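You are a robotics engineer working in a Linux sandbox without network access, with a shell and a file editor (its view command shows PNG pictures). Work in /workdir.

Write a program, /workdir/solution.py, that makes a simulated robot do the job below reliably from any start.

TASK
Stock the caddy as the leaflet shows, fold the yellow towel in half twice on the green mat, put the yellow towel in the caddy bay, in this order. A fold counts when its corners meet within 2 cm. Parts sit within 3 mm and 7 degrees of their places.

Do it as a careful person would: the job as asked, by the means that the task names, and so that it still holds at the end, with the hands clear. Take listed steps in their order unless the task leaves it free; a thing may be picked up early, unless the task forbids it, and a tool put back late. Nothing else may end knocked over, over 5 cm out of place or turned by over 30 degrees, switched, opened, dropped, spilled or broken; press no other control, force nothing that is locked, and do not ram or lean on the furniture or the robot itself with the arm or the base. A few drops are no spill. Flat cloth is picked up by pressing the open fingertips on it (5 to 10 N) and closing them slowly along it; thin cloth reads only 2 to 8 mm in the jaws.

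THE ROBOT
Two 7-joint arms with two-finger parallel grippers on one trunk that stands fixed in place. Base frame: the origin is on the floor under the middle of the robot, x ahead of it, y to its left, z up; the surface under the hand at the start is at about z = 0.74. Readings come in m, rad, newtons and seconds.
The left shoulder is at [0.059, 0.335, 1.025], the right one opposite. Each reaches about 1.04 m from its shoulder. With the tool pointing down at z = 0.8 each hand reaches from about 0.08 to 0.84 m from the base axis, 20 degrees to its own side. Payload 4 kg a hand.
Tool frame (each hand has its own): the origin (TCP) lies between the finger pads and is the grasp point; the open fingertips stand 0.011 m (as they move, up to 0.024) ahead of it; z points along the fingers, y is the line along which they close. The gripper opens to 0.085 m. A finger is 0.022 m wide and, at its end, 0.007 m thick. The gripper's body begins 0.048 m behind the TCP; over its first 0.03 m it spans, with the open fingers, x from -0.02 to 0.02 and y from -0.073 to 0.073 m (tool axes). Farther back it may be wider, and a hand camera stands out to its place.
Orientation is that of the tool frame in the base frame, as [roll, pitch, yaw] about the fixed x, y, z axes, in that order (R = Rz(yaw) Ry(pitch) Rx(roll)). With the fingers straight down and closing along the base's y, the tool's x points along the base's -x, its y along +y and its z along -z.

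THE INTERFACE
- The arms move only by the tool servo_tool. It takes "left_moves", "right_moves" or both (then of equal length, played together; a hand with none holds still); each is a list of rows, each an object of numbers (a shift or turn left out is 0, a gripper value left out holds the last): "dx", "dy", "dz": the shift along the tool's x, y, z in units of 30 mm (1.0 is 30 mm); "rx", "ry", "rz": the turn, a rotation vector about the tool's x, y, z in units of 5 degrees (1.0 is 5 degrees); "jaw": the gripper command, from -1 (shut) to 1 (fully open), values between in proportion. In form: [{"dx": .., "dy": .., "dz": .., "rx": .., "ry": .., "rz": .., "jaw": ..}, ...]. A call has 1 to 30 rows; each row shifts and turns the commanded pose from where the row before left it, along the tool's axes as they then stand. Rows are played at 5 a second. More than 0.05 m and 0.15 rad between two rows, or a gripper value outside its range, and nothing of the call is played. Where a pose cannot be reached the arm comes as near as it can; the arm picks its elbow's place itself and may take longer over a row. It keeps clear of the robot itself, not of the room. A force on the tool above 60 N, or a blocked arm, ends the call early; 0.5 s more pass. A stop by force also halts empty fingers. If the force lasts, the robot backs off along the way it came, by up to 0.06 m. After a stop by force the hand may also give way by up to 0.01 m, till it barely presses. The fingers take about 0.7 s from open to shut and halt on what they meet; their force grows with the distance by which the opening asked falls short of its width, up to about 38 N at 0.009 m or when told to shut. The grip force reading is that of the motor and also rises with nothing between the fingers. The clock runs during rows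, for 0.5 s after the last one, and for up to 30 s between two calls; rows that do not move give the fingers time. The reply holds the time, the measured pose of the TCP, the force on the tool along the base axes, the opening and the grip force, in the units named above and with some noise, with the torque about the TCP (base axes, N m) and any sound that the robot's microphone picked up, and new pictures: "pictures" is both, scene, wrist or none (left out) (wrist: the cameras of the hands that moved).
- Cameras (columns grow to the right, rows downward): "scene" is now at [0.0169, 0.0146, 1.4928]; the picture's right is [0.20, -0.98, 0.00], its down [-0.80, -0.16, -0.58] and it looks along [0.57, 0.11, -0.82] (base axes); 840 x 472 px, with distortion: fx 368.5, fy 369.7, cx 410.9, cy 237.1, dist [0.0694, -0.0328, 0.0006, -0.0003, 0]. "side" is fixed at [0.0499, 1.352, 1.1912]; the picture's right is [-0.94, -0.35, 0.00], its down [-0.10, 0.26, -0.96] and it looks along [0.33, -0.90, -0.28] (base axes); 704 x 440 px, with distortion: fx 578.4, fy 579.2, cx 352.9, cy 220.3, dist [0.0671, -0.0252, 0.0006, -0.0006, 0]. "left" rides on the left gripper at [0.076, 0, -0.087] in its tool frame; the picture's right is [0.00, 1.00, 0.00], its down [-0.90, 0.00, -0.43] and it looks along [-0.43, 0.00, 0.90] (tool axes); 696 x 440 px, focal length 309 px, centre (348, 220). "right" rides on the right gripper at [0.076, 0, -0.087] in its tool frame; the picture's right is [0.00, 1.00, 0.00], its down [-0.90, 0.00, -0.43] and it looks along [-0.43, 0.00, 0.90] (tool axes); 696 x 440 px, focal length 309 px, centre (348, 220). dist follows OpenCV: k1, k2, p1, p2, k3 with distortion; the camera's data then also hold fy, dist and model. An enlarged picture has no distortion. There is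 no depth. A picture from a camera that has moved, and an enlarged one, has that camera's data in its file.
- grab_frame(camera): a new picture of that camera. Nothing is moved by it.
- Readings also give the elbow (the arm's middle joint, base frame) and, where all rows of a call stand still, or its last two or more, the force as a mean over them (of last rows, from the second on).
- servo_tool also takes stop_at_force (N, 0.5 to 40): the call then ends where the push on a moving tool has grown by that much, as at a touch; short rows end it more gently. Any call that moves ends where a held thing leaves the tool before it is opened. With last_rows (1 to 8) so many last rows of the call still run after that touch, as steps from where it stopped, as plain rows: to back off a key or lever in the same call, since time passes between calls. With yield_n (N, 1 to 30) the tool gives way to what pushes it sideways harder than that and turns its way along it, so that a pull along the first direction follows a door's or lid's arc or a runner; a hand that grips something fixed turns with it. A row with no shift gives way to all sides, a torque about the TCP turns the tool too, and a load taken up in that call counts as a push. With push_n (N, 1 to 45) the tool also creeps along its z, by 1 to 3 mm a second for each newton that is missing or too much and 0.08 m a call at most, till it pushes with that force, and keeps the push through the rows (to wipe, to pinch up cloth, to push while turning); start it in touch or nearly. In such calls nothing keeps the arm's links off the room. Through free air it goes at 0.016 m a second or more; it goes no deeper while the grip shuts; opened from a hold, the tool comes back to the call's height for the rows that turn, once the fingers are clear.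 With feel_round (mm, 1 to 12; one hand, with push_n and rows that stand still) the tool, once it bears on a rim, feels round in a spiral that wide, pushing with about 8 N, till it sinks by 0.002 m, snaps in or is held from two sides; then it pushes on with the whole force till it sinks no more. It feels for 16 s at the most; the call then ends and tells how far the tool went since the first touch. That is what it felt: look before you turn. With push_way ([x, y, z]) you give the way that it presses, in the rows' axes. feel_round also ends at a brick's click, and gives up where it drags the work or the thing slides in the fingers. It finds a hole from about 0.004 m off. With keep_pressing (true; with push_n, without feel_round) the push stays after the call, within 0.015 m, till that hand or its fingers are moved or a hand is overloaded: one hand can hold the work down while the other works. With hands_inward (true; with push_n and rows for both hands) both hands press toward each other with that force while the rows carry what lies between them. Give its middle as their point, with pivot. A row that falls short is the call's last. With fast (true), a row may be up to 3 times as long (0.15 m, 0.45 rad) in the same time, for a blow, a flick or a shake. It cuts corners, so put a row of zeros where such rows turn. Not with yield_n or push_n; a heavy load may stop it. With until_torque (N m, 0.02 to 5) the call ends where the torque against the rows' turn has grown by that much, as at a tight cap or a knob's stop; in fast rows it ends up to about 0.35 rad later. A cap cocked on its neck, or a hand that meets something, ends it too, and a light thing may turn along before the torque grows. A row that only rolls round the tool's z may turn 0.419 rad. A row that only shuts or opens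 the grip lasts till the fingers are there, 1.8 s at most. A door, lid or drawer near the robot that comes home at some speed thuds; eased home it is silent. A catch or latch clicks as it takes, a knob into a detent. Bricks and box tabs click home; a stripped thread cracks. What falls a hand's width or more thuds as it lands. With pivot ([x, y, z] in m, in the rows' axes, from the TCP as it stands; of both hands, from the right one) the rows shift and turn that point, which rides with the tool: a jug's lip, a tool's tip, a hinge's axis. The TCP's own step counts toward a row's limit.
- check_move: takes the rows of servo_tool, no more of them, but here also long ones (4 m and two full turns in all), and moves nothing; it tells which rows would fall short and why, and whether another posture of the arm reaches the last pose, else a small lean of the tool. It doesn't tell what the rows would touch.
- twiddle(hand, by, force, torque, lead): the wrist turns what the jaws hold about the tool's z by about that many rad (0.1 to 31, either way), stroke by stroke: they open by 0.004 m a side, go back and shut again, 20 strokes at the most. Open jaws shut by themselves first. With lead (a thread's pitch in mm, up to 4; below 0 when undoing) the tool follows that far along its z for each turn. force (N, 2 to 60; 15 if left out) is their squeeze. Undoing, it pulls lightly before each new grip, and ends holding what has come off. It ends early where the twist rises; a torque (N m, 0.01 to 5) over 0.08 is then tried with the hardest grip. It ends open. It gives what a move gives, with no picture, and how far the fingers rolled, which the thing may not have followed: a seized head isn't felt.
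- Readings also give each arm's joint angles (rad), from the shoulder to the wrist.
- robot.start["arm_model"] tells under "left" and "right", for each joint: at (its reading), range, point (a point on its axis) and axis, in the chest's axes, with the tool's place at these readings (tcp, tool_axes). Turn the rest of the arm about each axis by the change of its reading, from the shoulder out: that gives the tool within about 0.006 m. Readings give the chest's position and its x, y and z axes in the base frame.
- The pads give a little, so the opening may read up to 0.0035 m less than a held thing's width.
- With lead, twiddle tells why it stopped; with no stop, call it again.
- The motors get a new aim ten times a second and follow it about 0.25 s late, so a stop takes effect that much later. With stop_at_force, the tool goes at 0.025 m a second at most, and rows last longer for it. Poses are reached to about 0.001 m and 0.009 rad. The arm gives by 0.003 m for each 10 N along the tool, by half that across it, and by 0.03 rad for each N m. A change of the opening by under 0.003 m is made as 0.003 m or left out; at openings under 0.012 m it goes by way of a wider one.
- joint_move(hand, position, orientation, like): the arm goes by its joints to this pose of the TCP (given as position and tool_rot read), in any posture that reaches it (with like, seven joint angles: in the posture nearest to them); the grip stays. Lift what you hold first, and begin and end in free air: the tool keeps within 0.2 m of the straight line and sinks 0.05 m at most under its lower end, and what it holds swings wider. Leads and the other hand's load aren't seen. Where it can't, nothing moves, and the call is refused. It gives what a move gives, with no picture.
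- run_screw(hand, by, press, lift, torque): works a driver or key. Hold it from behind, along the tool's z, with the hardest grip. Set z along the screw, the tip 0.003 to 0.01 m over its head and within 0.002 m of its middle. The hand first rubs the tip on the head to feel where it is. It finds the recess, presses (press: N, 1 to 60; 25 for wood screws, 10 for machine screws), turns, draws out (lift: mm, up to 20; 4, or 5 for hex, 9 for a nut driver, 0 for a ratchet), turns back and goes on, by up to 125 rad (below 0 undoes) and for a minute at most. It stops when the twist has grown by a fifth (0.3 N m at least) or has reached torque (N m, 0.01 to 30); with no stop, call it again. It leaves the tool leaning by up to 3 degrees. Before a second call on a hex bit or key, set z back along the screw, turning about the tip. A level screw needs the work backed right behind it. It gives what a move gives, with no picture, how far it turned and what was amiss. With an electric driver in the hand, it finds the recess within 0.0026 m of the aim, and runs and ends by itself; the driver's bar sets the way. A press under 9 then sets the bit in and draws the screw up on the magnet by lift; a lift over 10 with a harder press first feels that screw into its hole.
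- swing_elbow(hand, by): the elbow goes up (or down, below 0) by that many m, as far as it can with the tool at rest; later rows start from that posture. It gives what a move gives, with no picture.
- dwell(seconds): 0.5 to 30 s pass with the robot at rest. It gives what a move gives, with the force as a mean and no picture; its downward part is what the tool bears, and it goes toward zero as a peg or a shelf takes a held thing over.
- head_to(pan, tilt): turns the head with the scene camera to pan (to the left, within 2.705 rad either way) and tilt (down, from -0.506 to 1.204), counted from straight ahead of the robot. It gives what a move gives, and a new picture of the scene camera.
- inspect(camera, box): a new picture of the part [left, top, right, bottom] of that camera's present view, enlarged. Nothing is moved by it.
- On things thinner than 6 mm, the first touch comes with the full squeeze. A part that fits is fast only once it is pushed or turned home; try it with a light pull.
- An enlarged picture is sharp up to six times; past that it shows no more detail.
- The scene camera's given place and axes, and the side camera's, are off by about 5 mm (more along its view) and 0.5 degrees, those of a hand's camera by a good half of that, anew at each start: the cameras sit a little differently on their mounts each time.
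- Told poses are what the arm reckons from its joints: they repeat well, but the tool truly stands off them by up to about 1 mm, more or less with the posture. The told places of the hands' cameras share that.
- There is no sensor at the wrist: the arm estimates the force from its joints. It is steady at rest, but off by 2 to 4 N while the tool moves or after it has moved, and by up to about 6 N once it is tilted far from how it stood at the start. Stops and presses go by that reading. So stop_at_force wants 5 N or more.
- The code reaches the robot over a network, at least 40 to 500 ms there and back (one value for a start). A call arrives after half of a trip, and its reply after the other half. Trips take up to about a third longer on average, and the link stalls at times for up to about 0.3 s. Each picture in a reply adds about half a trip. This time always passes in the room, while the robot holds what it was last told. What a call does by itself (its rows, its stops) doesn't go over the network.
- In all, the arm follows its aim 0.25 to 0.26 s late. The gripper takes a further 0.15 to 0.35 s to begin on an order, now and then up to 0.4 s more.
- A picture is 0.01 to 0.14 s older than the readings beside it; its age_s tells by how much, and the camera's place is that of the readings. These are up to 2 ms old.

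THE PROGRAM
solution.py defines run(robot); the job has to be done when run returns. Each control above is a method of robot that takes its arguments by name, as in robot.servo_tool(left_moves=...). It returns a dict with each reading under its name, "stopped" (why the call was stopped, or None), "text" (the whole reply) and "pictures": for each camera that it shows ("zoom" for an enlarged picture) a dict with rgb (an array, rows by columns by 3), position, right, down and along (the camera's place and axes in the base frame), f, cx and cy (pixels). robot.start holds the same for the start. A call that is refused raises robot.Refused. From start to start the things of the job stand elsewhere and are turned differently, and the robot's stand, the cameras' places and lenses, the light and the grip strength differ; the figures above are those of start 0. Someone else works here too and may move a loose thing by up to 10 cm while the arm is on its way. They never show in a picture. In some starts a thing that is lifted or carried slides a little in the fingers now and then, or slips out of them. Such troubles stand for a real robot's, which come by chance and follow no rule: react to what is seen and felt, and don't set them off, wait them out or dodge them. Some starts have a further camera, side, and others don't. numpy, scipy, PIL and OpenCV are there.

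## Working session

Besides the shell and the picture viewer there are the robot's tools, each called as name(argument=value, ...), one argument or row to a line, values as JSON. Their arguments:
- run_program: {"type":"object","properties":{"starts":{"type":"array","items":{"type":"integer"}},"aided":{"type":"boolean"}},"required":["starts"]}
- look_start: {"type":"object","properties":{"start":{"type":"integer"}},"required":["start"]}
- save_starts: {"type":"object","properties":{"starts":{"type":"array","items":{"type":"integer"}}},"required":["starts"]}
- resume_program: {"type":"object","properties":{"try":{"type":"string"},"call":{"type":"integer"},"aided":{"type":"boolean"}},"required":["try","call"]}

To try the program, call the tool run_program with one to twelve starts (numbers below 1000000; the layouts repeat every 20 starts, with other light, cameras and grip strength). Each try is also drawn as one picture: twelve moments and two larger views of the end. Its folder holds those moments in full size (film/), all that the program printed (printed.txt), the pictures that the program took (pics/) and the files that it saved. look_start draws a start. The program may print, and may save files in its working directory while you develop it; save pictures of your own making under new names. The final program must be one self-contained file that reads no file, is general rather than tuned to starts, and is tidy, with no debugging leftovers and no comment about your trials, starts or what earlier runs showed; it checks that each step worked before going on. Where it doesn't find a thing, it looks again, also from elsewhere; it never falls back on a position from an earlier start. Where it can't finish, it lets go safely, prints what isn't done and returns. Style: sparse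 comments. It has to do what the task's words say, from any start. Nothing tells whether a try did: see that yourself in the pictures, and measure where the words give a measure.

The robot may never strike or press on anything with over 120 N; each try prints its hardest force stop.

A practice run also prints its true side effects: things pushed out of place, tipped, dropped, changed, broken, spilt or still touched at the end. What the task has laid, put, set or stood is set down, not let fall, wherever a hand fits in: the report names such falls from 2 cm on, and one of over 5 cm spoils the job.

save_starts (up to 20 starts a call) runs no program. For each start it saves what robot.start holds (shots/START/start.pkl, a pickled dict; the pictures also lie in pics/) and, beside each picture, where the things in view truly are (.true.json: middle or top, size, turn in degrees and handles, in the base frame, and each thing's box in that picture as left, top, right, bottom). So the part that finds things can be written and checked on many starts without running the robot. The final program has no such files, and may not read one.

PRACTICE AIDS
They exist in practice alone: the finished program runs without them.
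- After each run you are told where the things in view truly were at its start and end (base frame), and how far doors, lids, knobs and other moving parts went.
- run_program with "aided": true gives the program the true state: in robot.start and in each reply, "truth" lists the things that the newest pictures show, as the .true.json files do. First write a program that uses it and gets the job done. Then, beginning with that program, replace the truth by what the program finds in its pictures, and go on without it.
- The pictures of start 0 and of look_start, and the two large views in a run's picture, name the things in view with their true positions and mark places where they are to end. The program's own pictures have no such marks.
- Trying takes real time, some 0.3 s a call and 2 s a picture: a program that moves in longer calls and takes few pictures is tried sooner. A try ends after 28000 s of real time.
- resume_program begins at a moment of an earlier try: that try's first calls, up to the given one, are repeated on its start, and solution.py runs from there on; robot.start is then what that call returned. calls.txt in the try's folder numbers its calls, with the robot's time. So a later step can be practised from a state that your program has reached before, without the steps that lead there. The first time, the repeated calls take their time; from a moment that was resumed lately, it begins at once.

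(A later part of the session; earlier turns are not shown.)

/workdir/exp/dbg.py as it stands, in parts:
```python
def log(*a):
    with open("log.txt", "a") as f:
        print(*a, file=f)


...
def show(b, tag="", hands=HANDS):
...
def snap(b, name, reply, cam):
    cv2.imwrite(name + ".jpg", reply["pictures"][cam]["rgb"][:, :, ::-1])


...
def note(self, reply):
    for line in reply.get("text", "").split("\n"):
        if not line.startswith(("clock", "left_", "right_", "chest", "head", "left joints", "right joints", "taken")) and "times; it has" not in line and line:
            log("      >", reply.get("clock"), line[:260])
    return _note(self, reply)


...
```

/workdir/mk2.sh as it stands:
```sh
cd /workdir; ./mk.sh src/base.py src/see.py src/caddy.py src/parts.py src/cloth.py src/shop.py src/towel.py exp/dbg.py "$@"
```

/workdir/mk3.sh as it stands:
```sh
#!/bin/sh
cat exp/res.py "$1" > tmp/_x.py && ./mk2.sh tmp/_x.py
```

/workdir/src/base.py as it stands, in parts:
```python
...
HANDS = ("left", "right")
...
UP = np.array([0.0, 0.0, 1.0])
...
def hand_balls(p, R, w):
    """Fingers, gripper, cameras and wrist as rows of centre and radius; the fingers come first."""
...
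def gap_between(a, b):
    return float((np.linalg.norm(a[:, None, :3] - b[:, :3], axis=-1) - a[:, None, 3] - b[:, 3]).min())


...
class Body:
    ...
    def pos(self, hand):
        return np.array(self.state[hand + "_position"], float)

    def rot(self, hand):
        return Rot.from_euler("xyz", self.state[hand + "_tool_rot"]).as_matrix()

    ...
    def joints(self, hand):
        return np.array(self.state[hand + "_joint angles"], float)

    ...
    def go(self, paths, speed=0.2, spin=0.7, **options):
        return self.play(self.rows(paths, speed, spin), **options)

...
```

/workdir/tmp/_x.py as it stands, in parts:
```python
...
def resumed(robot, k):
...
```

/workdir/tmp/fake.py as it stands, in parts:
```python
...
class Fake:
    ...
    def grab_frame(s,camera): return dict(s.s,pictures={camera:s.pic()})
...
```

```bash
cd /workdir && cat src/see.py src/caddy.py src/parts.py
```

```text
class Plan:
    """A level grid of points round a centre; rows run along x and columns along y."""

    def __init__(self, centre, half, step, z):
        self.n = 2 * int(half / step) + 1
        self.step, self.z = step, z
        self.origin = np.asarray(centre[:2], float) - step * (self.n // 2)
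        i, j = np.mgrid[:self.n, :self.n]
        self.points = np.dstack([self.origin[0] + step * i, self.origin[1] + step * j, np.full(i.shape, z)])

    def xy(self, cols_rows):
        return self.origin + self.step * np.asarray(cols_rows, float)[..., ::-1]

    def cell(self, xy):
        return ((np.asarray(xy, float)[..., :2] - self.origin) / self.step)[..., ::-1]

    def fill(self, polygon):
        mask = np.zeros((self.n, self.n), np.uint8)
        cv2.fillPoly(mask, [np.round(16 * self.cell(polygon)).astype(np.int32)], 1, shift=4)
        return mask > 0


def disc(r):
    return cv2.getStructuringElement(cv2.MORPH_ELLIPSE, (2 * r + 1, 2 * r + 1))


def opened(mask, r):
    return cv2.morphologyEx(mask.astype(np.uint8), cv2.MORPH_OPEN, disc(r)) > 0


def closed(mask, r):
    return cv2.morphologyEx(mask.astype(np.uint8), cv2.MORPH_CLOSE, disc(r)) > 0


def grown(mask, r):
    return (cv2.dilate if r > 0 else cv2.erode)(mask.astype(np.uint8), disc(abs(r))) > 0


def largest(mask):
    labels, n = ndimage.label(mask)
    return labels == 1 + np.argmax(np.bincount(labels.ravel())[1:]) if n else mask


def outline(mask):
    contours = cv2.findContours(mask.astype(np.uint8), cv2.RETR_EXTERNAL, cv2.CHAIN_APPROX_NONE)[0]
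    return max(contours, key=len)[:, 0].astype(float)


def chroma(rgb, blur=1.0):
    """Log ratios red over green and green over blue, and the brightness."""
    f = cv2.GaussianBlur(rgb.astype(np.float32), (0, 0), blur) + 4
    return np.log(f[..., 0] / f[..., 1]), np.log(f[..., 1] / f[..., 2]), f.mean(-1)


TABLE, MAT, FLOOR, BLOCK = 0.74, 0.742, 0.744, 0.770
BORE_TOP = BLOCK - 0.003
HOLES = np.array([[127.0, 82.3, 18.4], [127.0, 23.1, 18.4], [127.0, -38.0, 21.4], [127.0, -90.2, 6.9],
                  [65.7, 78.4, 16.4], [65.7, 20.3, 13.8], [65.7, -32.0, 7.3], [65.7, -82.1, 7.3]]) / 1000
BAY, BLOCK_MIDDLE, CADDY_HALF = np.array([-0.056, 0.0]), np.array([0.096, 0.0]), np.array([0.158, 0.111])


def placed(pose, points):
    """Points of a frame with this x, y and turn."""
    return np.asarray(points, float) @ turn(UP, pose[2])[:2, :2].T + pose[:2]


def local(pose, xy):
    return (xy - pose[:2]) @ turn(UP, pose[2])[:2, :2]


def ring(n):
    return heading(np.arange(n) * 2 * np.pi / n).T


def caddy_guess(view):
    """The caddy's pose from its red bay and dark holes, and how well they match."""
    plan = Plan((0.55, -0.1), 0.5, 0.004, 0.76)
    rg, gb, light = chroma(view.sample(plan.points), 0.6)
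    red = np.clip((rg - gb - 0.2) / 0.3, 0, 1) * (light > 15)
    model = Plan((0, 0), 0.22, plan.step, 0)
    best = (-1.0,)
    for angle in np.radians(np.arange(-40, 41, 4)):
        box = lambda x0, x1, y: model.fill(placed([0, 0, angle], [(x0, -y), (x1, -y), (x1, y), (x0, y)])).astype(np.float32)
        bay, rest = box(-0.152, 0.03, 0.105), box(-0.18, 0.15, 0.135) - box(-0.158, 0.04, 0.111)
        score = cv2.filter2D(red, -1, bay / bay.sum() - rest / rest.sum(), borderType=cv2.BORDER_CONSTANT)
        best = max(best, (float(score.max()), *plan.points.reshape(-1, 3)[score.argmax(), :2], angle))
    return np.array(best[1:]), best[0]


def bore(view, light, centre, radius, reach=0.003):
    """The middle of the dark bore near this place, and the share of its rim that was seen."""
    dirs, steps = ring(48), np.arange(-reach - 0.001, reach + 0.00101, 0.0002)
    xy = centre + dirs[:, None] * (radius + steps)[:, None]
    rise = ndimage.gaussian_filter1d(view.sample(np.dstack([xy, np.full(xy.shape[:2], BORE_TOP)]), light), 2.5, order=1)[:, 5:-5]
    edge, strength = steps[5:-5][rise.argmax(1)], rise.max(1)
    weight = clear = np.clip(strength / 0.012, 0, 1) ** 2
    design = np.c_[dirs, np.ones(len(dirs))]
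    for scale in (0.002, 0.001, 0.0006, 0.0005):
        fit = np.linalg.solve(design.T * weight @ design + np.diag([0.01, 0.01, 1.0]), design.T * weight @ edge)
        weight = clear / (1 + ((edge - design @ fit) / scale) ** 4)
    return centre + fit[:2], float(weight.mean())


def find_holes(view, pose, empty, reach=0.015, sway=0.0):
    """The middles of those empty holes that show clearly, by their numbers."""
    light = np.log(view.rgb[..., :2].astype(np.float32).mean(-1) + 8)
    plan = Plan(placed(pose, BLOCK_MIDDLE), 0.13 + reach, 0.001, BORE_TOP)
    level = cv2.GaussianBlur(view.sample(plan.points, light), (0, 0), 1.2)
    slopes = [np.tanh(s / 0.04) for s in np.gradient(level)]
    model, dirs, best = Plan((0, 0), 0.125, plan.step, 0), ring(60), (-1e9,)
    for angle in pose[2] + np.arange(-sway, sway + 0.001, 0.025):
        kernels = np.zeros((2, model.n, model.n), np.float32)
        for x, y, r in HOLES[empty]:
            cols, rows = np.round(model.cell(placed([0, 0, angle], (x, y) - BLOCK_MIDDLE) + r * dirs)).astype(int).T
            kernels[:, rows, cols] = dirs.T
        score = sum(cv2.filter2D(s, -1, k) for s, k in zip(slopes, kernels))[130:-130, 130:-130]
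        best = max(best, (float(score.max()), *plan.points[130:-130, 130:-130].reshape(-1, 3)[score.argmax(), :2], angle))
    found = {}
    for i in empty:
        centre = placed(np.array(best[1:]), HOLES[i, :2] - BLOCK_MIDDLE)
        for span in (0.004, 0.002):
            centre, seen = bore(view, light, centre, HOLES[i, 2], span)
        if seen > 0.6:
            found[i] = centre
    return found


def fitted(pose, found):
    """The caddy's pose through the holes that were found; with few of them it keeps its turn."""
    holes, seen = HOLES[list(found), :2], np.array(list(found.values()))
    misfit = lambda q: np.r_[(placed(q, holes) - seen).ravel(), 0.012 * (q[2] - pose[2])]
    return least_squares(misfit, pose, loss="soft_l1", f_scale=0.001).x


def mount_error(views, pose):
    """How a hand's camera really sits, as a shift and a turn in its own axes, from several views of the holes."""
    seen = []
    for view in views:
        found = find_holes(view, pose, range(len(HOLES)), 0.025, 0.08)
        if len(found) >= 4:
            seen.append((view, list(found), view.project([at(xy, BORE_TOP) for xy in found.values()])))
    if len(seen) < 3:
        return None

    def misfit(q):
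        parts = [(v.corrected(q[:6]).project(np.c_[placed(q[6:], HOLES[i, :2]), np.full(len(i), BORE_TOP)]) - px).ravel() for v, i, px in seen]
        return np.concatenate(parts + [1.5 * q[:6] / [0.002, 0.002, 0.004, 0.003, 0.003, 0.003]])

    q = least_squares(misfit, np.r_[np.zeros(6), pose], x_scale=0.001, loss="soft_l1", f_scale=1.5).x
    return q[:6], q[6:]


# Colours as log(R/G), log(G/B) and log brightness, each less that of the table's wood, and the spread of the brightness.
BLACK, WHITE, CHROME, STEEL = (-0.14, -0.33, -0.75, 0.35), (-0.19, -0.35, 0.25, 0.3), (0.04, -0.08, -0.45, 0.35), (-0.12, -0.28, 0.1, 0.6)
BLUE, NAVY, YELLOW, RED = (-0.62, -0.9, -0.5, 0.4), (-0.15, -0.55, -0.6, 0.4), (0.02, 1.05, -0.05, 0.4), (0.7, 0.25, -0.75, 0.4)
GREEN, LABEL, HOLLOW = (-0.8, 0.15, -0.42, 0.4), (-0.25, -0.08, -0.2, 0.4), (0.0, -0.1, -1.4, 0.35)


class Kind:
    """A round part: the height of its foot and of the grip, and its profile from the foot up as height, radius (mm) and colour."""

    def __init__(self, name, foot, grip, *profile):
        self.name, self.foot, self.grip = name, foot, grip
        self.z, self.r = (np.array([p[k] for p in profile]) / 1000 for k in (0, 1))
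        self.colours = [p[2] for p in profile[1:]]
        self.height, self.radius = self.z.max(), self.r.max()
        self.held = 2 * self.radius_at(grip - 0.003)
        self.freed = max(self.held, 2 * self.r[self.z > grip].max()) + 0.01

    def radius_at(self, z):
        return np.interp(z, self.z, self.r, left=0, right=0)

    def shows(self, points, slope):
        """Which of its points are not hidden by the part itself, seen from x at this slope."""
        s = np.arange(0.001, 0.14, 0.002)
        ray = points[:, None] + s[:, None] * [np.cos(slope), 0, np.sin(slope)]
        return (np.hypot(ray[..., 0], ray[..., 1]) > self.radius_at(ray[..., 2]) - 0.0003).all(1)

    @functools.cache
    def looks(self, slope):
        """Points of the skin with their colours, and of the edges with their normals, as seen from x at this slope."""
        skin, edges = [], []
        for z0, z1, r0, r1, colour in zip(self.z, self.z[1:], self.r, self.r[1:], self.colours):
            if colour:
                for d in ring(8):
                    facing = unit([d[0] * (z1 - z0), d[1] * (z1 - z0), r0 - r1]) @ [np.cos(slope), 0, np.sin(slope)]
                    skin.append((*d * (r0 + r1) / 2, (z0 + z1) / 2, *colour, facing - 0.15))
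            edges += [(0, s * self.radius_at(z), z, 0, s, 0) for z in np.arange(z0 + 0.003, z1, 0.006 / max(np.cos(slope), 0.1)) for s in (-1, 1)]
            edges += [(*d * r0, z0, *d, 0) for d in ring(6 + 2 * int(r0 / 0.0025))]
        skin, edges = np.array(skin), np.array(edges)
        return skin[self.shows(skin[:, :3], slope) & (skin[:, 7] > 0)], edges[self.shows(edges[:, :3], slope)]


OIL = Kind("oil bottle", TABLE, 0.062, (0, 18), (22, 18, NAVY), (63, 18, NAVY), (70, 18, BLUE), (85, 10, BLUE), (85, 12.7, None), (98, 12.7, BLACK), (98, 0, BLACK))
STABILIZER = Kind("stabilizer bottle", TABLE, 0.072, (0, 21), (25, 21, YELLOW), (75, 21, None), (81, 21, YELLOW), (98, 10, YELLOW), (98, 12.7, None),
                  (112, 12.5, BLACK), (112, 0, BLACK))
JAR = Kind("grease jar", TABLE, 0.056, (0, 16), (16, 16, STEEL), (46, 16, LABEL), (46, 17, None), (57.5, 16.7, GREEN), (58, 0, GREEN))
SOCKET = Kind("plug socket", TABLE, 0.058, (0, 13.5), (59, 13.5, CHROME), (63, 11.3, None), (63, 4.7, STEEL), (63, 1.5, HOLLOW), (63, 0, HOLLOW))
GAUGE = Kind("tire gauge", FLOOR, 0.086, (25, 6), (60, 6, RED), (97, 6, RED), (110, 8, CHROME), (117, 9, CHROME), (127, 5, None), (127, 0, STEEL))
PLUG = Kind("spark plug", FLOOR, 0.072, (28, 11), (40, 11, None), (46, 7, None), (62, 6, WHITE), (77, 6, WHITE), (78, 3, WHITE), (86, 3, None), (86, 0, STEEL))
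LEAFLET = (OIL, OIL, STABILIZER, GAUGE, JAR, SOCKET, PLUG, PLUG)


class PartsView:
    """A hand camera's picture, made ready for matching the parts' looks."""

    def __init__(self, view, wood_at, opening=MAX_OPEN):
        self.view = view
        rg, gb, light = chroma(view.rgb, 0.7)
        colour = np.dstack([rg, gb, np.log(light)])
        rows, cols = np.indices(light.shape)
        self.free = ((rows < 255) | (rows < 390) & (np.abs(cols - 348) < 1200 * opening)).astype(np.float32)
        table = Plan(wood_at, 0.16, 0.005, TABLE).points
        wood = view.sample(table, colour)[view.sample(table, self.free) > 0.9]
        wood = wood[(np.abs(wood[:, :2] - (0.33, 0.42)) < 0.2).all(1)]
        colour -= np.median(wood, 0) if len(wood) > 50 else (0.33, 0.42, 4.8)
        colour[..., :2] *= np.clip((colour[..., 2:] + 1.8) / 0.7, 0, 1)
        self.image = np.dstack([np.maximum(colour, -1.4), self.free])

    def match(self, kind, xy, slack):
        """For a part standing at each xy: how well its colours and its edges show, and how much of it is in view."""
        toward = self.view.pos[:2] - xy
        far = np.linalg.norm(toward, axis=1)
        slopes = np.round(np.arctan2(self.view.pos[2] - kind.foot - 0.8 * kind.height, far), 1)
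        u = (toward + 1e-9) / (far[:, None] + 1e-9)
        out = np.zeros((3, len(xy)))
        for slope in np.unique(slopes[slopes > 0.3]):
            i = np.flatnonzero(slopes == slope)

            def sample(p):
                level = xy[i, None] + u[i, None] * p[:, :1] + u[i, None, ::-1] * [-1, 1] * p[:, 1:2]
                return self.view.sample(np.dstack([level, np.tile(kind.foot + p[:, 2], (len(i), 1))]), self.image)

            skin, edges = kind.looks(slope)
            seen = sample(skin)
            unlike = (((seen[..., :2] - skin[:, 3:5]) / 0.2) ** 2).sum(-1) + ((seen[..., 2] - skin[:, 5]) / skin[:, 6]) ** 2
            inner, outer = (sample(edges[:, :3] + s * slack * edges[:, 3:]) for s in (-1, 1))
            step = np.tanh(np.linalg.norm((inner - outer)[..., :3], axis=-1) / 0.35) * (inner[..., 3] * outer[..., 3] > 0.99)
            weight = seen[..., 3] * skin[:, 7] / skin[:, 7].sum()
            out[:, i] = (weight * np.minimum(unlike, 10)).sum(1), step.mean(1), weight.sum(1)
        return out


def likeness(views, kind, xy, slack):
    unlike, edges, seen = sum(v.match(kind, xy, slack) for v in views)
    return np.exp(-(unlike + 2) / (seen + 0.2) / 2) * edges / (seen + 0.2)


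def pinpoint(views, kind, xy):
    """Where the part near xy stands exactly, and how well it matches."""
    for half, step, slack in ((0.005, 0.001, 0.0015), (0.0015, 0.00025, 0.0008)):
        grid = Plan(xy, half, step, 0).points[..., :2]
        flat = grid.reshape(-1, 2)
        score = sum(v.match(kind, flat, slack)[1] for v in views) if step < 0.001 else likeness(views, kind, flat, slack)
        xy = flat[ndimage.gaussian_filter(score.reshape(grid.shape[:2]), 0.8, mode="nearest").argmax()]
    return xy, float(likeness(views, kind, xy[None], 0.0015)[0])


def find_parts(views, kinds, centre, caddy):
    """The likeliest places of these parts outside the caddy, as pairs of kind and place."""
    plan = Plan(centre, 0.3, 0.0025, 0)
    xy = plan.points.reshape(-1, 3)[:, :2]
    keep = (np.abs(local(caddy, xy)) > CADDY_HALF + 0.005).any(1) & (np.abs(xy[:, 1] - centre[1]) < 0.2)
    peaks = []
    for kind in set(kinds):
        score = np.zeros((plan.n, plan.n))
        score.flat[keep] = likeness(views, kind, xy[keep], 0.002)
        peaks += [(score.flat[i], kind, xy[i]) for i in np.flatnonzero((score == ndimage.maximum_filter(score, 15)) & (score > 0.08))]
    found = []
    for _, kind, xy in sorted(peaks, key=lambda p: -p[0]):
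        if sum(k is kind for k, _ in found) < kinds.count(kind) and all(norm(xy - q) > kind.radius + k.radius - 0.003 for k, q in found):
            found.append((kind, pinpoint(views, kind, xy)[0]))
    return found
```

```bash
cd /workdir && cat src/shop.py; cat runs/030_start10/log.txt | sed -e 's/np.float64//g' -e 's/; the commanded.*//' | grep -v "stops so far" | cut -c1-220
```

```text
class Unfinished(Exception):
    pass


class Bench(Body):
    """The robot at the table: where things stand, and moves that keep clear of them."""

    def __init__(self, robot):
        super().__init__(robot)
        self.mount = {h: np.zeros(6) for h in HANDS}
        self.caddy = None
        self.loose, self.stocked = [], []

    def look(self, hand):
        return View(self.note(self.robot.grab_frame(camera=hand))["pictures"][hand]).corrected(self.mount[hand])

    def hole(self, i):
        return placed(self.caddy, HOLES[i, :2])

    def posts(self):
        """What stands on the table, as upright cylinders; the strip behind the caddy is left to the leaflet."""
        parts = self.loose + [(LEAFLET[i], self.hole(i)) for i in self.stocked]
        walls = np.r_[np.linspace((-1, 1), (1, 1), 24), np.linspace((-1, -1), (1, -1), 24), np.linspace((-1, -1), (-1, 1), 18)] * (CADDY_HALF - 0.008)
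        return np.array([(*xy, kind.radius, FLOOR + kind.height) for kind, xy in parts] + [(*xy, 0.008, 0.774) for xy in placed(self.caddy, walls)] +
                        [(*placed(self.caddy, (0.27 + 0.27 * (z - TABLE), y)), 0.02, z) for y in np.arange(-0.3, 0.2, 0.02) for z in (0.8, 0.9, 1.005)])

    def route(self, hand, p, R, w, load=None):
        """Waypoints up, across and down to a pose, as low as the things on the table allow; load is the radius and the drop of a held part."""
        posts, ends = self.posts(), ((self.pos(hand), self.rot(hand)), (p, R))
        for z in np.arange(min(q[2] for q, _ in ends), 1.2, 0.015):
            tops = [(q, S) if z <= q[2] else (at(q, z), reaching(hand, at(q, z), *yaw_lean(S))) for q, S in ends]
            line = np.linspace(*(unwound(hand, *top) for top in tops), 24)[1:-1]
            balls = np.concatenate([hand_balls(q[:3], down(q[3], q[4:]), max(w, self.width(hand))) for q in line])
            if gap_to_posts(balls, posts) > 0.015 and (not load or gap_to_posts(np.c_[line[:, :2], line[:, 2] - load[1], np.zeros(len(line))], posts + [0, 0, load[0] + 0.01, 0]) > 0.015):
                break
        return [tops[0], (*tops[1], None if load else w), (p, R)]

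    def fly(self, hand, p, R, w, speed=0.24):
        self.go({hand: self.route(hand, p, R, w)}, speed)
        return norm(self.pos(hand) - p) < 0.004

    def park(self, hand):
        p = at(self.caddy[:2] + (-0.05, 0.42), 1.05) if hand == "left" else np.array([0.42, self.caddy[1] - 0.25, 1.05])
        self.fly(hand, p, reaching(hand, p, outward(hand, p) + np.pi), MAX_OPEN)

    def scene_views(self):
        """Pictures of the table from the head, turned more and more ways."""
        yield View(self.note(self.robot.grab_frame(camera="scene"))["pictures"]["scene"])
        aside = {h: at((0.35, 1.5 * SHOULDER[h][1]), 1.12) for h in HANDS}
        self.go({h: [self.leaning(h, at(self.pos(h), 1.12)), (p, reaching(h, p, outward(h, p) + np.pi))] for h, p in aside.items()})
        for pan in (0.0, -0.5, 0.5):
            yield View(self.note(self.robot.head_to(pan=pan, tilt=0.95))["pictures"]["scene"])

    def find_caddy(self):
        for view in self.scene_views():
            self.caddy, match = caddy_guess(view)
            if match > 0.7:
                return
        raise Unfinished("the caddy was not found")

    def calibrate(self, hand):
        """Looks at the caddy's empty holes from several sides, which places both the caddy and the hand's camera."""
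        self.park(HANDS[hand == "left"])
        for attempt in range(3):
            block, views = at(placed(self.caddy, BLOCK_MIDDLE), BLOCK), []
            for yaw, distance in ((-1.5, 0.13), (0, 0.2), (1.5, 0.13), (-0.7, 0.16), (0.7, 0.16))[:3 + 2 * attempt]:
                self.fly(hand, *eye_pose(hand, block, outward(hand, block) + np.pi + yaw, distance), MAX_OPEN)
                views.append(self.look(hand))
            fit = mount_error(views, self.caddy)
            if fit:
                self.mount[hand], self.caddy = fit
                return
            self.park(hand)
            self.find_caddy()
        raise Unfinished("the caddy's holes were not found")


class Stocker(Bench):
    """Moves the parts into the caddy with the right hand."""

    def parts_view(self):
        return PartsView(self.look("right"), placed(self.caddy, (0.04, -0.23)), self.width("right"))

    def survey_parts(self):
        wanted = [kind for i, kind in enumerate(LEAFLET) if i not in self.stocked]
        views = []
        for y in (-0.235, -0.17, -0.3):
            for x in (0.16, 0.02, -0.13):
                self.fly("right", *eye_pose("right", at(placed(self.caddy, (x, y)), 0.8), np.pi / 2, 0.31, 0.0), MAX_OPEN)
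                views.append(self.parts_view())
            self.loose = find_parts(views, wanted, placed(self.caddy, (0.03, -0.21)), self.caddy)
            if len(self.loose) == len(wanted):
                break
        plugs = [xy for kind, xy in self.loose if kind is PLUG]
        if len(plugs) == 2:
            self.rack_turn = bearing(plugs[0] - plugs[1])

    def plan_grip(self, i, xy):
        """The hand's orientation at the part and at its hole, such that both are in reach and clear of the other things."""
        kind, posts = LEAFLET[i], self.posts()

        def ways(p, w, lean, yaws):
            for yaw in yaws:
                R = down(yaw, -lean * heading(yaw))
                if abs(roll("right", p, yaw)) < 2.5 and in_reach("right", p, R, 0.02) and in_reach("right", p + 0.06 * UP, R, 0.01):
                    gap = min(gap_to_posts(hand_balls(p - s * R[:, 2], R, w), posts[(posts[:, 3] > 0.78)]) for s in (0, 0.03, 0.06))
                    yield 0.05 * abs(roll("right", p, yaw)) + 100 * max(0, 0.015 - gap), yaw, R

        # The leaflet shows the plugs' flats along the caddy's sides.
        twist = self.caddy[2] - self.rack_turn if kind is PLUG else 0.0
        yaws, options = np.radians(np.arange(0, 360, 10)), []
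        for lean in (0, 0.1, -0.1, 0.2, -0.2, 0.3, -0.3, 0.4, -0.4, 0.5, 0.6):
            if options and min(o[0] for o in options) < abs(lean):
                break
            takes = ways(at(xy, kind.foot + kind.grip), kind.freed + 0.008, lean, yaws)
            puts = list(ways(at(self.hole(i), FLOOR + kind.grip), kind.freed, lean, yaws + twist))
            options += [(a[0] + b[0] + abs(lean) + 0.02 * abs(a[1] - b[1]), a[2], b[2]) for a in takes for b in puts
                        if kind is not PLUG or abs(wrap(6 * (b[1] - a[1] - twist))) < 0.1]
        if not options:
            raise Unfinished("the " + kind.name + " is out of reach")
        return min(options, key=lambda o: o[0])[1:]

    def holds_part(self, kind):
        return abs(self.width("right") - kind.held) < 0.004

    def back_off(self, kind):
        p, R = self.pos("right"), self.rot("right")
        self.move("right", w=kind.freed)
        self.move("right", p - max(0.065, kind.height - kind.grip + 0.045) * R[:, 2], speed=0.1)

    def take(self, kind, xy, R):
        above = at(xy, kind.foot + kind.height)
        self.fly("right", *eye_pose("right", above, yaw_lean(R)[0], 0.09, 0.07), 0.07)
        views = [self.parts_view()]
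        xy, match = pinpoint(views, kind, xy)
        log("   top", kind.name, mm(xy), "%.2f" % match)
        w = kind.freed + 0.008
        self.fly("right", at(xy, kind.foot + kind.grip) - 0.075 * R[:, 2], R, max(w, 0.05), speed=0.15)
        views.append(self.parts_view())
        xy, match = pinpoint(views, kind, xy)
        last = likeness(views[1:], kind, xy[None], 0.0015)[0]
        log("   near", (1000 * xy).round(1), "%.2f %.2f" % (match, last))
        if match < 0.07 or last < 0.03:
            return False
        p = at(xy, kind.foot + kind.grip)
        self.go({"right": [(p - 0.06 * R[:, 2], R, w), (None,), (p,)]}, speed=0.1)
        if norm(self.pos("right") - p) < 0.003:
            self.move("right", w=0.0)
        log("   shut", self.width("right"), self.force("right"), mm(self.pos("right") - p))
        if not self.holds_part(kind):
            self.back_off(kind)
            return False
        self.move("right", p + 0.035 * UP, speed=0.08)
        return self.holds_part(kind)

    def sight_hole(self, i):
        """Updates the caddy's pose from the holes that the right hand's camera sees; False if they aren't there."""
        empty = [j for j in range(len(HOLES)) if j not in self.stocked]
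        found = find_holes(self.look("right"), self.caddy, empty, 0.008)
        log("   holes", {j: (1000 * (xy - self.hole(j))).round(1).tolist() for j, xy in found.items()})
        if found:
            self.caddy = fitted(self.caddy, found)
        return bool(found)

    def put(self, i, R):
        kind = LEAFLET[i]
        self.go({"right": self.route("right", at(self.hole(i), BLOCK + 0.018 + kind.grip), R, kind.held, (kind.radius, kind.grip))}, speed=0.15)
        if not self.holds_part(kind):
            return False
        self.sight_hole(i)
        seated = lambda: self.pos("right")[2] - kind.grip < FLOOR + 0.013
        for _ in range(3):
            self.move("right", at(self.hole(i), BLOCK + 0.014 + kind.grip), R, speed=0.05)
            self.move("right", at(self.hole(i), FLOOR - 0.002 + kind.grip), speed=0.025, stop_at_force=7)
            log("   in", mm(self.pos("right") - at(self.hole(i), FLOOR + kind.grip)), self.force("right"), self.width("right"))
            if not self.holds_part(kind):
                return False
            if not seated():
                self.play({"right": [{"jaw": -1}] * 3}, push_n=8, feel_round=5, push_way=(R.T @ -UP).tolist())
                log("   felt", mm(self.pos("right") - at(self.hole(i), FLOOR + kind.grip)))
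            if seated():
                self.back_off(kind)
                return True
            self.move("right", self.pos("right") + 0.015 * UP, speed=0.05)
            self.sight_hole(i)
        raise Unfinished("the " + kind.name + " would not go into its hole")

    def stands_in_hole(self, i):
        """Looks whether the part is in its hole, and takes the caddy's place from it."""
        kind = copy.copy(LEAFLET[i])
        kind.foot = FLOOR
        view = self.parts_view()
        xy, match = pinpoint([view], kind, self.hole(i))
        log("   stands", (1000 * (xy - self.hole(i))).round(1), "%.2f" % match)
        return match > 0.03

    def stock_part(self, i):
        kind = LEAFLET[i]
        for _ in range(5):
            places = [j for j, (k, _) in enumerate(self.loose) if k is kind]
            if places:
                xy = self.loose.pop(places[0])[1]
                take, put = self.plan_grip(i, xy)
                self.loose.append((kind, xy))
                log("==", i, kind.name, self.state["clock"], [np.degrees([yaw_lean(R)[0], norm(yaw_lean(R)[1])]).round().tolist() for R in (take, put)])
                taken = self.take(kind, xy, take)
                if taken:
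                    self.loose.pop()
                if taken and self.put(i, put) and self.stands_in_hole(i):
                    self.stocked.append(i)
                    return
            self.survey_parts()
        raise Unfinished("the " + kind.name + " is not in the caddy")

    def stock(self):
        self.rack_turn = np.pi / 2
        self.survey_parts()
        log("loose", [(k.name[:4], mm(xy)) for k, xy in self.loose])
        for i in range(len(LEAFLET)):
            self.stock_part(i)
=== 0 231.9 folds 0 area 0.99 box [299, 328] short [5, 6, 7, 2] stray 8 0.96 [[329, 163, 743], [361, 455, 750], [661, 437, 746], [653, 148, 743]]
   centre left moved [-3, -2] edge 306
   centre right moved [-4, 0] edge 323
   down [(2.5), (1.8)] [(5.6), (4.5)] [(0.0), (0.0)]
   pinched [0.0023, 0.0023]
   gaps fold1 [((2, 1), [21, 7, 2]), ((3, 0), [-2, 7, 2])]
=== 1 262.1 folds 1 area 0.54 box [173, 308] short [10, 5, 2, 1] stray 8 0.51 [[319, 270, 745], [610, 320, 752], [598, 339, 750], [313, 266, 743]]
   centre left moved [2, 0] edge 305
   gaps before drag [((2, 1), [21, 7, 2]), ((3, 0), [-2, 7, 2])]
   dragged 0.9 4.1
   centre left moved [-1, 1] edge 303
   gaps after drag [((2, 1), [21, 3, 3]), ((3, 0), [-2, 11, 2])]
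   centre right moved [3, 1] edge 302
      > 274.2 stopped in row 5 (right hand): the force on the tool passed its limit at 60 N (the readings are from after the stop)
   down [(2.5), (1.7)] [(3.9), (4.3)] [(0.0), (-0.05)]
   pinched [0.0, 0.002]
=== 2 292.3 folds 0 area 0.48 box [186, 294] short [24, 17, 2, 1] stray 17 0.45 [[327, 262, 745], [607, 284, 752], [601, 309, 750], [319, 259, 743]]
   best 0.304 False
   down [(3.6), (2.8)] [(5.0), (4.7)] [(0.0), (0.0)]
   pinched [0.0023, 0.0023]
      > 319.2 stopped in row 2 (left hand): the force on the tool changed by as much as was asked
   taut 271
=== 3 335.2 folds 0 area 0.63 box [206, 307] short [5, 5, 8, 2] stray 8 0.59 [[497, 132, 748], [512, 424, 752], [429, 414, 747], [453, 122, 746]]
   best 0.344 False
   down [(2.3), (1.0)] [(2.8), (4.6)] [(0.0), (0.0)]
   pinched [0.0032, 0.0016]
      > 353.3 stopped in row 1 (right hand): the force on the tool changed by as much as was asked
   taut 282
=== 4 370.0 folds 0 area 0.99 box [300, 325] short [6, 8, 5, 0] stray 7 0.96 [[324, 134, 743], [346, 427, 747], [666, 403, 747], [641, 133, 747]]
   centre left moved [-2, -1] edge 318
   centre right moved [-1, 0] edge 312
   down [(2.4), (1.5)] [(5.5), (5.1)] [(0.0), (0.0)]
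   pinched [0.0023, 0.0029]
   gaps fold1 [((1, 2), [-23, -2, 2]), ((0, 3), [-19, -2, 0])]
=== 5 403.1 folds 1 area 0.55 box [177, 308] short [10, 5, 5, 3] stray 7 0.52 [[314, 245, 745], [600, 323, 750], [592, 345, 752], [307, 263, 745]]
   centre left moved [1, 1] edge 301
   gaps before drag [((1, 2), [-23, -2, 2]), ((0, 3), [-19, -2, 0])]
   dragged 1.4 1.9
   centre left moved [0, 0] edge 300
   gaps after drag [((1, 2), [-24, 0, 2]), ((0, 3), [-18, -4, 0])]
   centre right moved [2, 0] edge 300
      > 415.3 stopped in row 5 (right hand): the force on the tool passed its limit at 60 N (the readings are from after the stop)
   down [(6.4), (3.1)] [(-0.1), (6.7)] [(0.0), (0.0)]
   pinched [0.0, 0.0023]
=== 6 434.2 folds 0 area 0.52 box [190, 297] short [17, 14, 2, 1] stray 15 0.49 [[323, 231, 745], [596, 293, 749], [596, 327, 751], [311, 255, 745]]
   best 0.347 False
   down [(3.2), (3.0)] [(5.9), (4.8)] [(0.0), (0.05)]
   pinched [0.004, 0.002]
   taut 439
=== 7 475.8 folds 0 area 0.55 box [296, 320] short [15, 8, 5, 1] stray 8 0.52 [[627, 82, 743], [566, 347, 750], [643, 509, 741], [419, 320, 745]]
   best 0.205 False
   down [(2.3), (0.8)] [(6.0), (5.1)] [(0.0), (0.0)]
   pinched [0.0029, 0.0036]
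      > 495.7 stopped in row 2 (right hand): the held thing left the tool
LOST False [0.0023, 0.0]
=== 8 513.9 folds 0 area 0.35 box [161, 362] short [38, 19, 1, 7] stray 19 0.33 [[354, 381, 744], [291, 501, 745], [406, 465, 752], [603, 451, 769]]
   best 0.298 False
   down [(2.5), (3.9)] [(2.4), (5.5)] [(0.0), (-0.3)]
   pinched [0.0036, 0.0029]
      > 534.6 stopped in row 3 (left hand): the force on the tool changed by as much as was asked
   taut 220
=== 9 550.6 folds 0 area 0.73 box [244, 319] short [2, 20, 9, 2] stray 26 0.7 [[665, 163, 745], [649, 360, 774], [434, 384, 743], [349, 190, 743]]
   best 0.282 True
   down [(3.4), (0.9)] [(5.3), (4.6)] [(-0.15), (0.0)]
   pinched [0.0036, 0.0029]
=== 10 585.8 folds 0 area 0.96 box [291, 327] short [8, 10, 2, 9] stray 16 0.91 [[635, 437, 743], [377, 445, 746], [364, 125, 752], [630, 122, 743]]
=== 11 595.5 folds 0 area 0.96 box [291, 326] short [8, 10, 0, 9] stray 16 0.91 [[635, 437, 743], [377, 445, 746], [363, 124, 750], [630, 122, 743]]
   best 0.338 True
   down [(1.6), (0.7)] [(4.2), (3.9)] [(0.0), (0.0)]
   pinched [0.0108, 0.0023]
```

```bash
cd /workdir && ls runs/030_start10 runs/030_start10/film | head -80; sed -n '115,160p' runs/030_start10/calls.txt | cut -c1-200
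```

```text
runs/030_start10:
calls.txt
film
film.png
it00.jpg
it01.jpg
it02.jpg
it03.jpg
it04.jpg
it05.jpg
it06.jpg
it07.jpg
it08.jpg
it09.jpg
it10.jpg
it11.jpg
log.txt
pics
printed.txt
solution.py
zb01.jpg
zb05.jpg

runs/030_start10/film:
00_231s.png
01_258s.png
02_272s.png
03_307s.png
04_344s.png
05_362s.png
06_408s.png
07_430s.png
08_480s.png
09_535s.png
10_565s.png
11_625s.png
115 231.0 s servo_tool
116 231.1 s grab_frame
117 231.9 s servo_tool
118 231.9 s grab_frame
119 236.8 s servo_tool
120 236.8 s grab_frame
121 236.9 s grab_frame
122 238.5 s servo_tool
123 241.9 s servo_tool
124 244.8 s servo_tool
125 246.9 s servo_tool
126 250.5 s servo_tool
127 254.6 s servo_tool
128 256.0 s servo_tool
129 258.1 s servo_tool
130 259.7 s servo_tool
131 262.1 s servo_tool
132 262.2 s grab_frame
133 266.9 s servo_tool
134 266.9 s grab_frame
135 268.7 s servo_tool
136 270.8 s servo_tool
137 272.2 s servo_tool
138 272.2 s grab_frame
139 272.3 s inspect
140 272.4 s grab_frame
141 274.2 s servo_tool
142 278.3 s servo_tool
143 281.6 s servo_tool
144 282.4 s servo_tool
145 283.7 s servo_tool
146 285.9 s servo_tool
147 287.4 s servo_tool
148 288.4 s servo_tool
149 292.3 s servo_tool
150 292.4 s grab_frame
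151 295.6 s servo_tool
152 295.7 s grab_frame
153 295.8 s grab_frame
154 297.5 s servo_tool
155 307.1 s servo_tool
156 309.8 s servo_tool
157 313.2 s servo_tool
158 316.8 s servo_tool
159 319.2 s servo_tool
160 320.0 s servo_tool
```

```bash
cd /workdir && sed -i 's/and "times; it has" not in line and line/and "times; it has" not in line and "stops so far" not in line and line/' exp/dbg.py && cat > exp/v1.py <<'EOF'


def run(robot):
    b = resumed(robot, 10)
    show(b, "start")
    for h in HANDS:
        log(h, b.state[h + "_elbow"], b.joints(h))
    log("gap", gap_between(*(hand_balls(b.pos(h), b.rot(h), 0.044) for h in HANDS)))
    r = b.note(robot.head_to(pan=0.5, tilt=0.9))
    snap(b, "a_scene", r, "scene")
    try:
        r = b.note(robot.grab_frame(camera="side"))
        snap(b, "a_side", r, "side")
    except Exception as e:
        log(e)
    for k in range(6):
        b.go({h: [(b.pos(h) - 0.01 * UP,)] for h in HANDS}, speed=0.05)
        show(b, "down %d" % k)
    r = b.note(robot.grab_frame(camera="scene"))
    snap(b, "b_scene", r, "scene")
    for h in HANDS:
        r = b.note(robot.grab_frame(camera=h))
        snap(b, "b_" + h, r, h)
EOF
./mk3.sh exp/v1.py
```

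```text
(no output)
```

resume_program(
  try="030_start10",
  call=140,
  aided=true,
)

```text
start 10: the program ran to its end; ended at 279 s after 11 calls; force stops 0; side effects: caddy towel is still touched; picture: runs/031_start10/film.png
truly, at the start (base frame, m): mix oil bottle middle [0.46, -0.238, 0.789], turned -170.0 degrees; mix oil bottle middle [0.539, -0.357, 0.789], turned 48.0 degrees; fuel stabilizer bottle middle [0.474, -0.36, 0.796], turned -10.0 degrees; grease jar middle [0.371, -0.373, 0.769], turned 135.0 degrees; plug socket middle [0.271, -0.398, 0.771], turned -79.0 degrees; long spark plug middle [0.31, -0.232, 0.787], turned 0.0 degrees; long spark plug middle [0.31, -0.28, 0.787], turned 0.0 degrees; tire gauge middle [0.31, -0.328, 0.808], turned 0.0 degrees; yellow towel middle [0.5, 0.298, 0.766], its own corners [[0.487, 0.302, 0.743], [0.51, 0.2, 0.781], [0.452, 0.229, 0.75], [0.556, 0.335, 0.743]], 20% lying open; green mat top [0.45, 0.285, 0.742], turned -90.0 degrees; caddy bay top [0.369, -0.06, 0.744], turned -90.0 degrees; tractor caddy middle [0.425, -0.06, 0.757], turned -90.0 degrees; leaflet middle [0.789, -0.165, 0.873], turned -93.0 degrees
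truly, at the end (base frame, m): mix oil bottle middle [0.46, -0.238, 0.789], turned -170.0 degrees; mix oil bottle middle [0.539, -0.357, 0.789], turned 48.0 degrees; fuel stabilizer bottle middle [0.474, -0.36, 0.796], turned -10.0 degrees; grease jar middle [0.371, -0.373, 0.769], turned 135.0 degrees; long spark plug middle [0.31, -0.232, 0.787], turned 0.0 degrees; long spark plug middle [0.31, -0.28, 0.787], turned 0.0 degrees; tire gauge middle [0.31, -0.328, 0.808], turned 0.0 degrees; yellow towel middle [0.478, 0.226, 0.745], its own corners [[0.323, 0.271, 0.745], [0.606, 0.319, 0.753], [0.598, 0.34, 0.748], [0.313, 0.266, 0.743]], 51% lying open; green mat top [0.45, 0.285, 0.742], turned -90.0 degrees; caddy bay top [0.369, -0.06, 0.744], turned -90.0 degrees; tractor caddy middle [0.425, -0.06, 0.757], turned -90.0 degrees; starter pawl box middle [0.35, 0.65, 0.75], turned 7.0 degrees; leaflet middle [0.789, -0.165, 0.873], turned -93.0 degrees
```

```bash
cd /workdir && cat runs/031_start10/log.txt | cut -c1-200; ls runs/031_start10; AR=0.6 python3 mont.py 031_start10 2 800 'a_*.jpg' 'b_*.jpg' 2>&1 | tail -2; cat mont.py
```

```text
start t 272.4 
    left [459, 307, 826] yaw -77 lean 5 F [3.2, -6.2, -18.6] w 0.0436 g 0.1
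    right [490, 175, 850] yaw -77 lean 5 F [-3.8, 4.2, 18.0] w 0.0432 g 0.0
    towel [[323, 271, 745], [606, 319, 753], [598, 339, 750], [313, 266, 743]] 0.51 0.757
left [0.2829, 0.3567, 1.3801] [-0.094  0.569 -0.29   1.939  0.347  0.717 -2.222]
right [0.3709, -0.134, 1.23] [ 0.583  1.072 -0.7    0.915  0.567  1.25   0.684]
gap -0.0032686911480220536
down 0 t 274.7 
    left [460, 306, 817] yaw -77 lean 5 F [3.2, -5.6, -18.3] w 0.0436 g 0.1
    right [491, 174, 840] yaw -77 lean 6 F [-3.1, 4.1, 20.3] w 0.0432 g 0.1
    towel [[323, 271, 745], [606, 319, 753], [598, 339, 750], [313, 266, 743]] 0.51 0.757
down 1 t 275.5 
    left [460, 306, 807] yaw -77 lean 5 F [2.7, -5.8, -18.5] w 0.0436 g 0.0
    right [491, 174, 830] yaw -77 lean 5 F [-1.9, 4.5, 19.5] w 0.0432 g 0.1
    towel [[323, 271, 745], [606, 319, 753], [598, 339, 750], [313, 266, 743]] 0.51 0.757
down 2 t 276.2 
    left [460, 306, 796] yaw -77 lean 5 F [2.1, -5.2, -18.0] w 0.0436 g 0.1
    right [490, 174, 820] yaw -77 lean 5 F [-3.3, 6.0, 18.6] w 0.0432 g 0.1
    towel [[323, 271, 745], [606, 319, 753], [598, 339, 750], [313, 266, 743]] 0.51 0.757
down 3 t 277.0 
    left [460, 305, 787] yaw -77 lean 5 F [2.2, -4.9, -18.6] w 0.0436 g 0.0
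    right [491, 173, 810] yaw -77 lean 5 F [-3.7, 5.9, 19.3] w 0.0432 g 0.0
    towel [[323, 271, 745], [606, 319, 753], [598, 339, 750], [313, 266, 743]] 0.51 0.757
down 4 t 277.7 
    left [460, 305, 777] yaw -77 lean 5 F [2.8, -4.8, -18.0] w 0.0436 g 0.0
    right [491, 173, 800] yaw -77 lean 6 F [-2.7, 4.3, 20.4] w 0.0432 g 0.1
    towel [[323, 271, 745], [606, 319, 753], [598, 339, 750], [313, 266, 743]] 0.51 0.757
down 5 t 278.5 
    left [460, 304, 767] yaw -77 lean 5 F [3.5, -4.8, -18.5] w 0.0436 g 0.1
    right [491, 172, 790] yaw -77 lean 6 F [-4.5, 4.2, 21.6] w 0.0432 g 0.0
    towel [[323, 271, 745], [606, 319, 753], [598, 340, 748], [313, 266, 743]] 0.51 0.757
a_scene.jpg
a_side.jpg
b_left.jpg
b_right.jpg
b_scene.jpg
calls.txt
film
film.png
log.txt
pics
printed.txt
solution.py
           ~~~~~~~~~~~~~~~^^^^^^^^^^^^^^^^^^^^^^^^^^^^^^^^^^^^^^^
ValueError: need at least one array to concatenate
import sys, glob, cv2, numpy as np, os
# usage: mont.py run[,run] cols width pattern...
cols=int(sys.argv[2]); W=int(sys.argv[3]); H=int(W*float(os.environ.get('AR',0.6)))
fs=[]
for r in sys.argv[1].split(','):
  for d in ([r] if os.path.isdir(r) else [f'runs/{r}'] if os.path.isdir(f'runs/{r}') else sorted(glob.glob(f'runs/{r}*'))):
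    for p in sys.argv[4:]:
        fs+=sorted(glob.glob(f'{d}/pics/{p}*.png')) or sorted(glob.glob(f'{d}/{p}*.png')) or sorted(glob.glob(f'{d}/{p}*.jpg'))
ims=[]
for f in fs:
    im=cv2.imread(f); s=min(W/im.shape[1],H/im.shape[0])
    im=cv2.resize(im,None,fx=s,fy=s,interpolation=cv2.INTER_AREA if s<1 else cv2.INTER_CUBIC)
    c=np.zeros((H,W,3),np.uint8); c[:min(H,im.shape[0]),:min(W,im.shape[1])]=im[:H,:W]
    n=f.split('/')[1].split('start')[-1]+':'+os.path.basename(f)[:-4]
    cv2.putText(c,n,(4,14),0,0.45,(0,0,0),3); cv2.putText(c,n,(4,14),0,0.45,(255,255,255),1)
    ims.append(c)
while len(ims)%cols: ims.append(np.zeros((H,W,3),np.uint8))
cv2.imwrite(os.environ.get('OUT','tmp/m.png'),np.vstack([np.hstack(ims[i:i+cols]) for i in range(0,len(ims),cols)]))
print(len(fs))
```

```bash
cd /workdir && AR=0.6 python3 mont.py 031_start10 2 800 'a_' 'b_' 2>&1 | tail -2
```

```text
5
```

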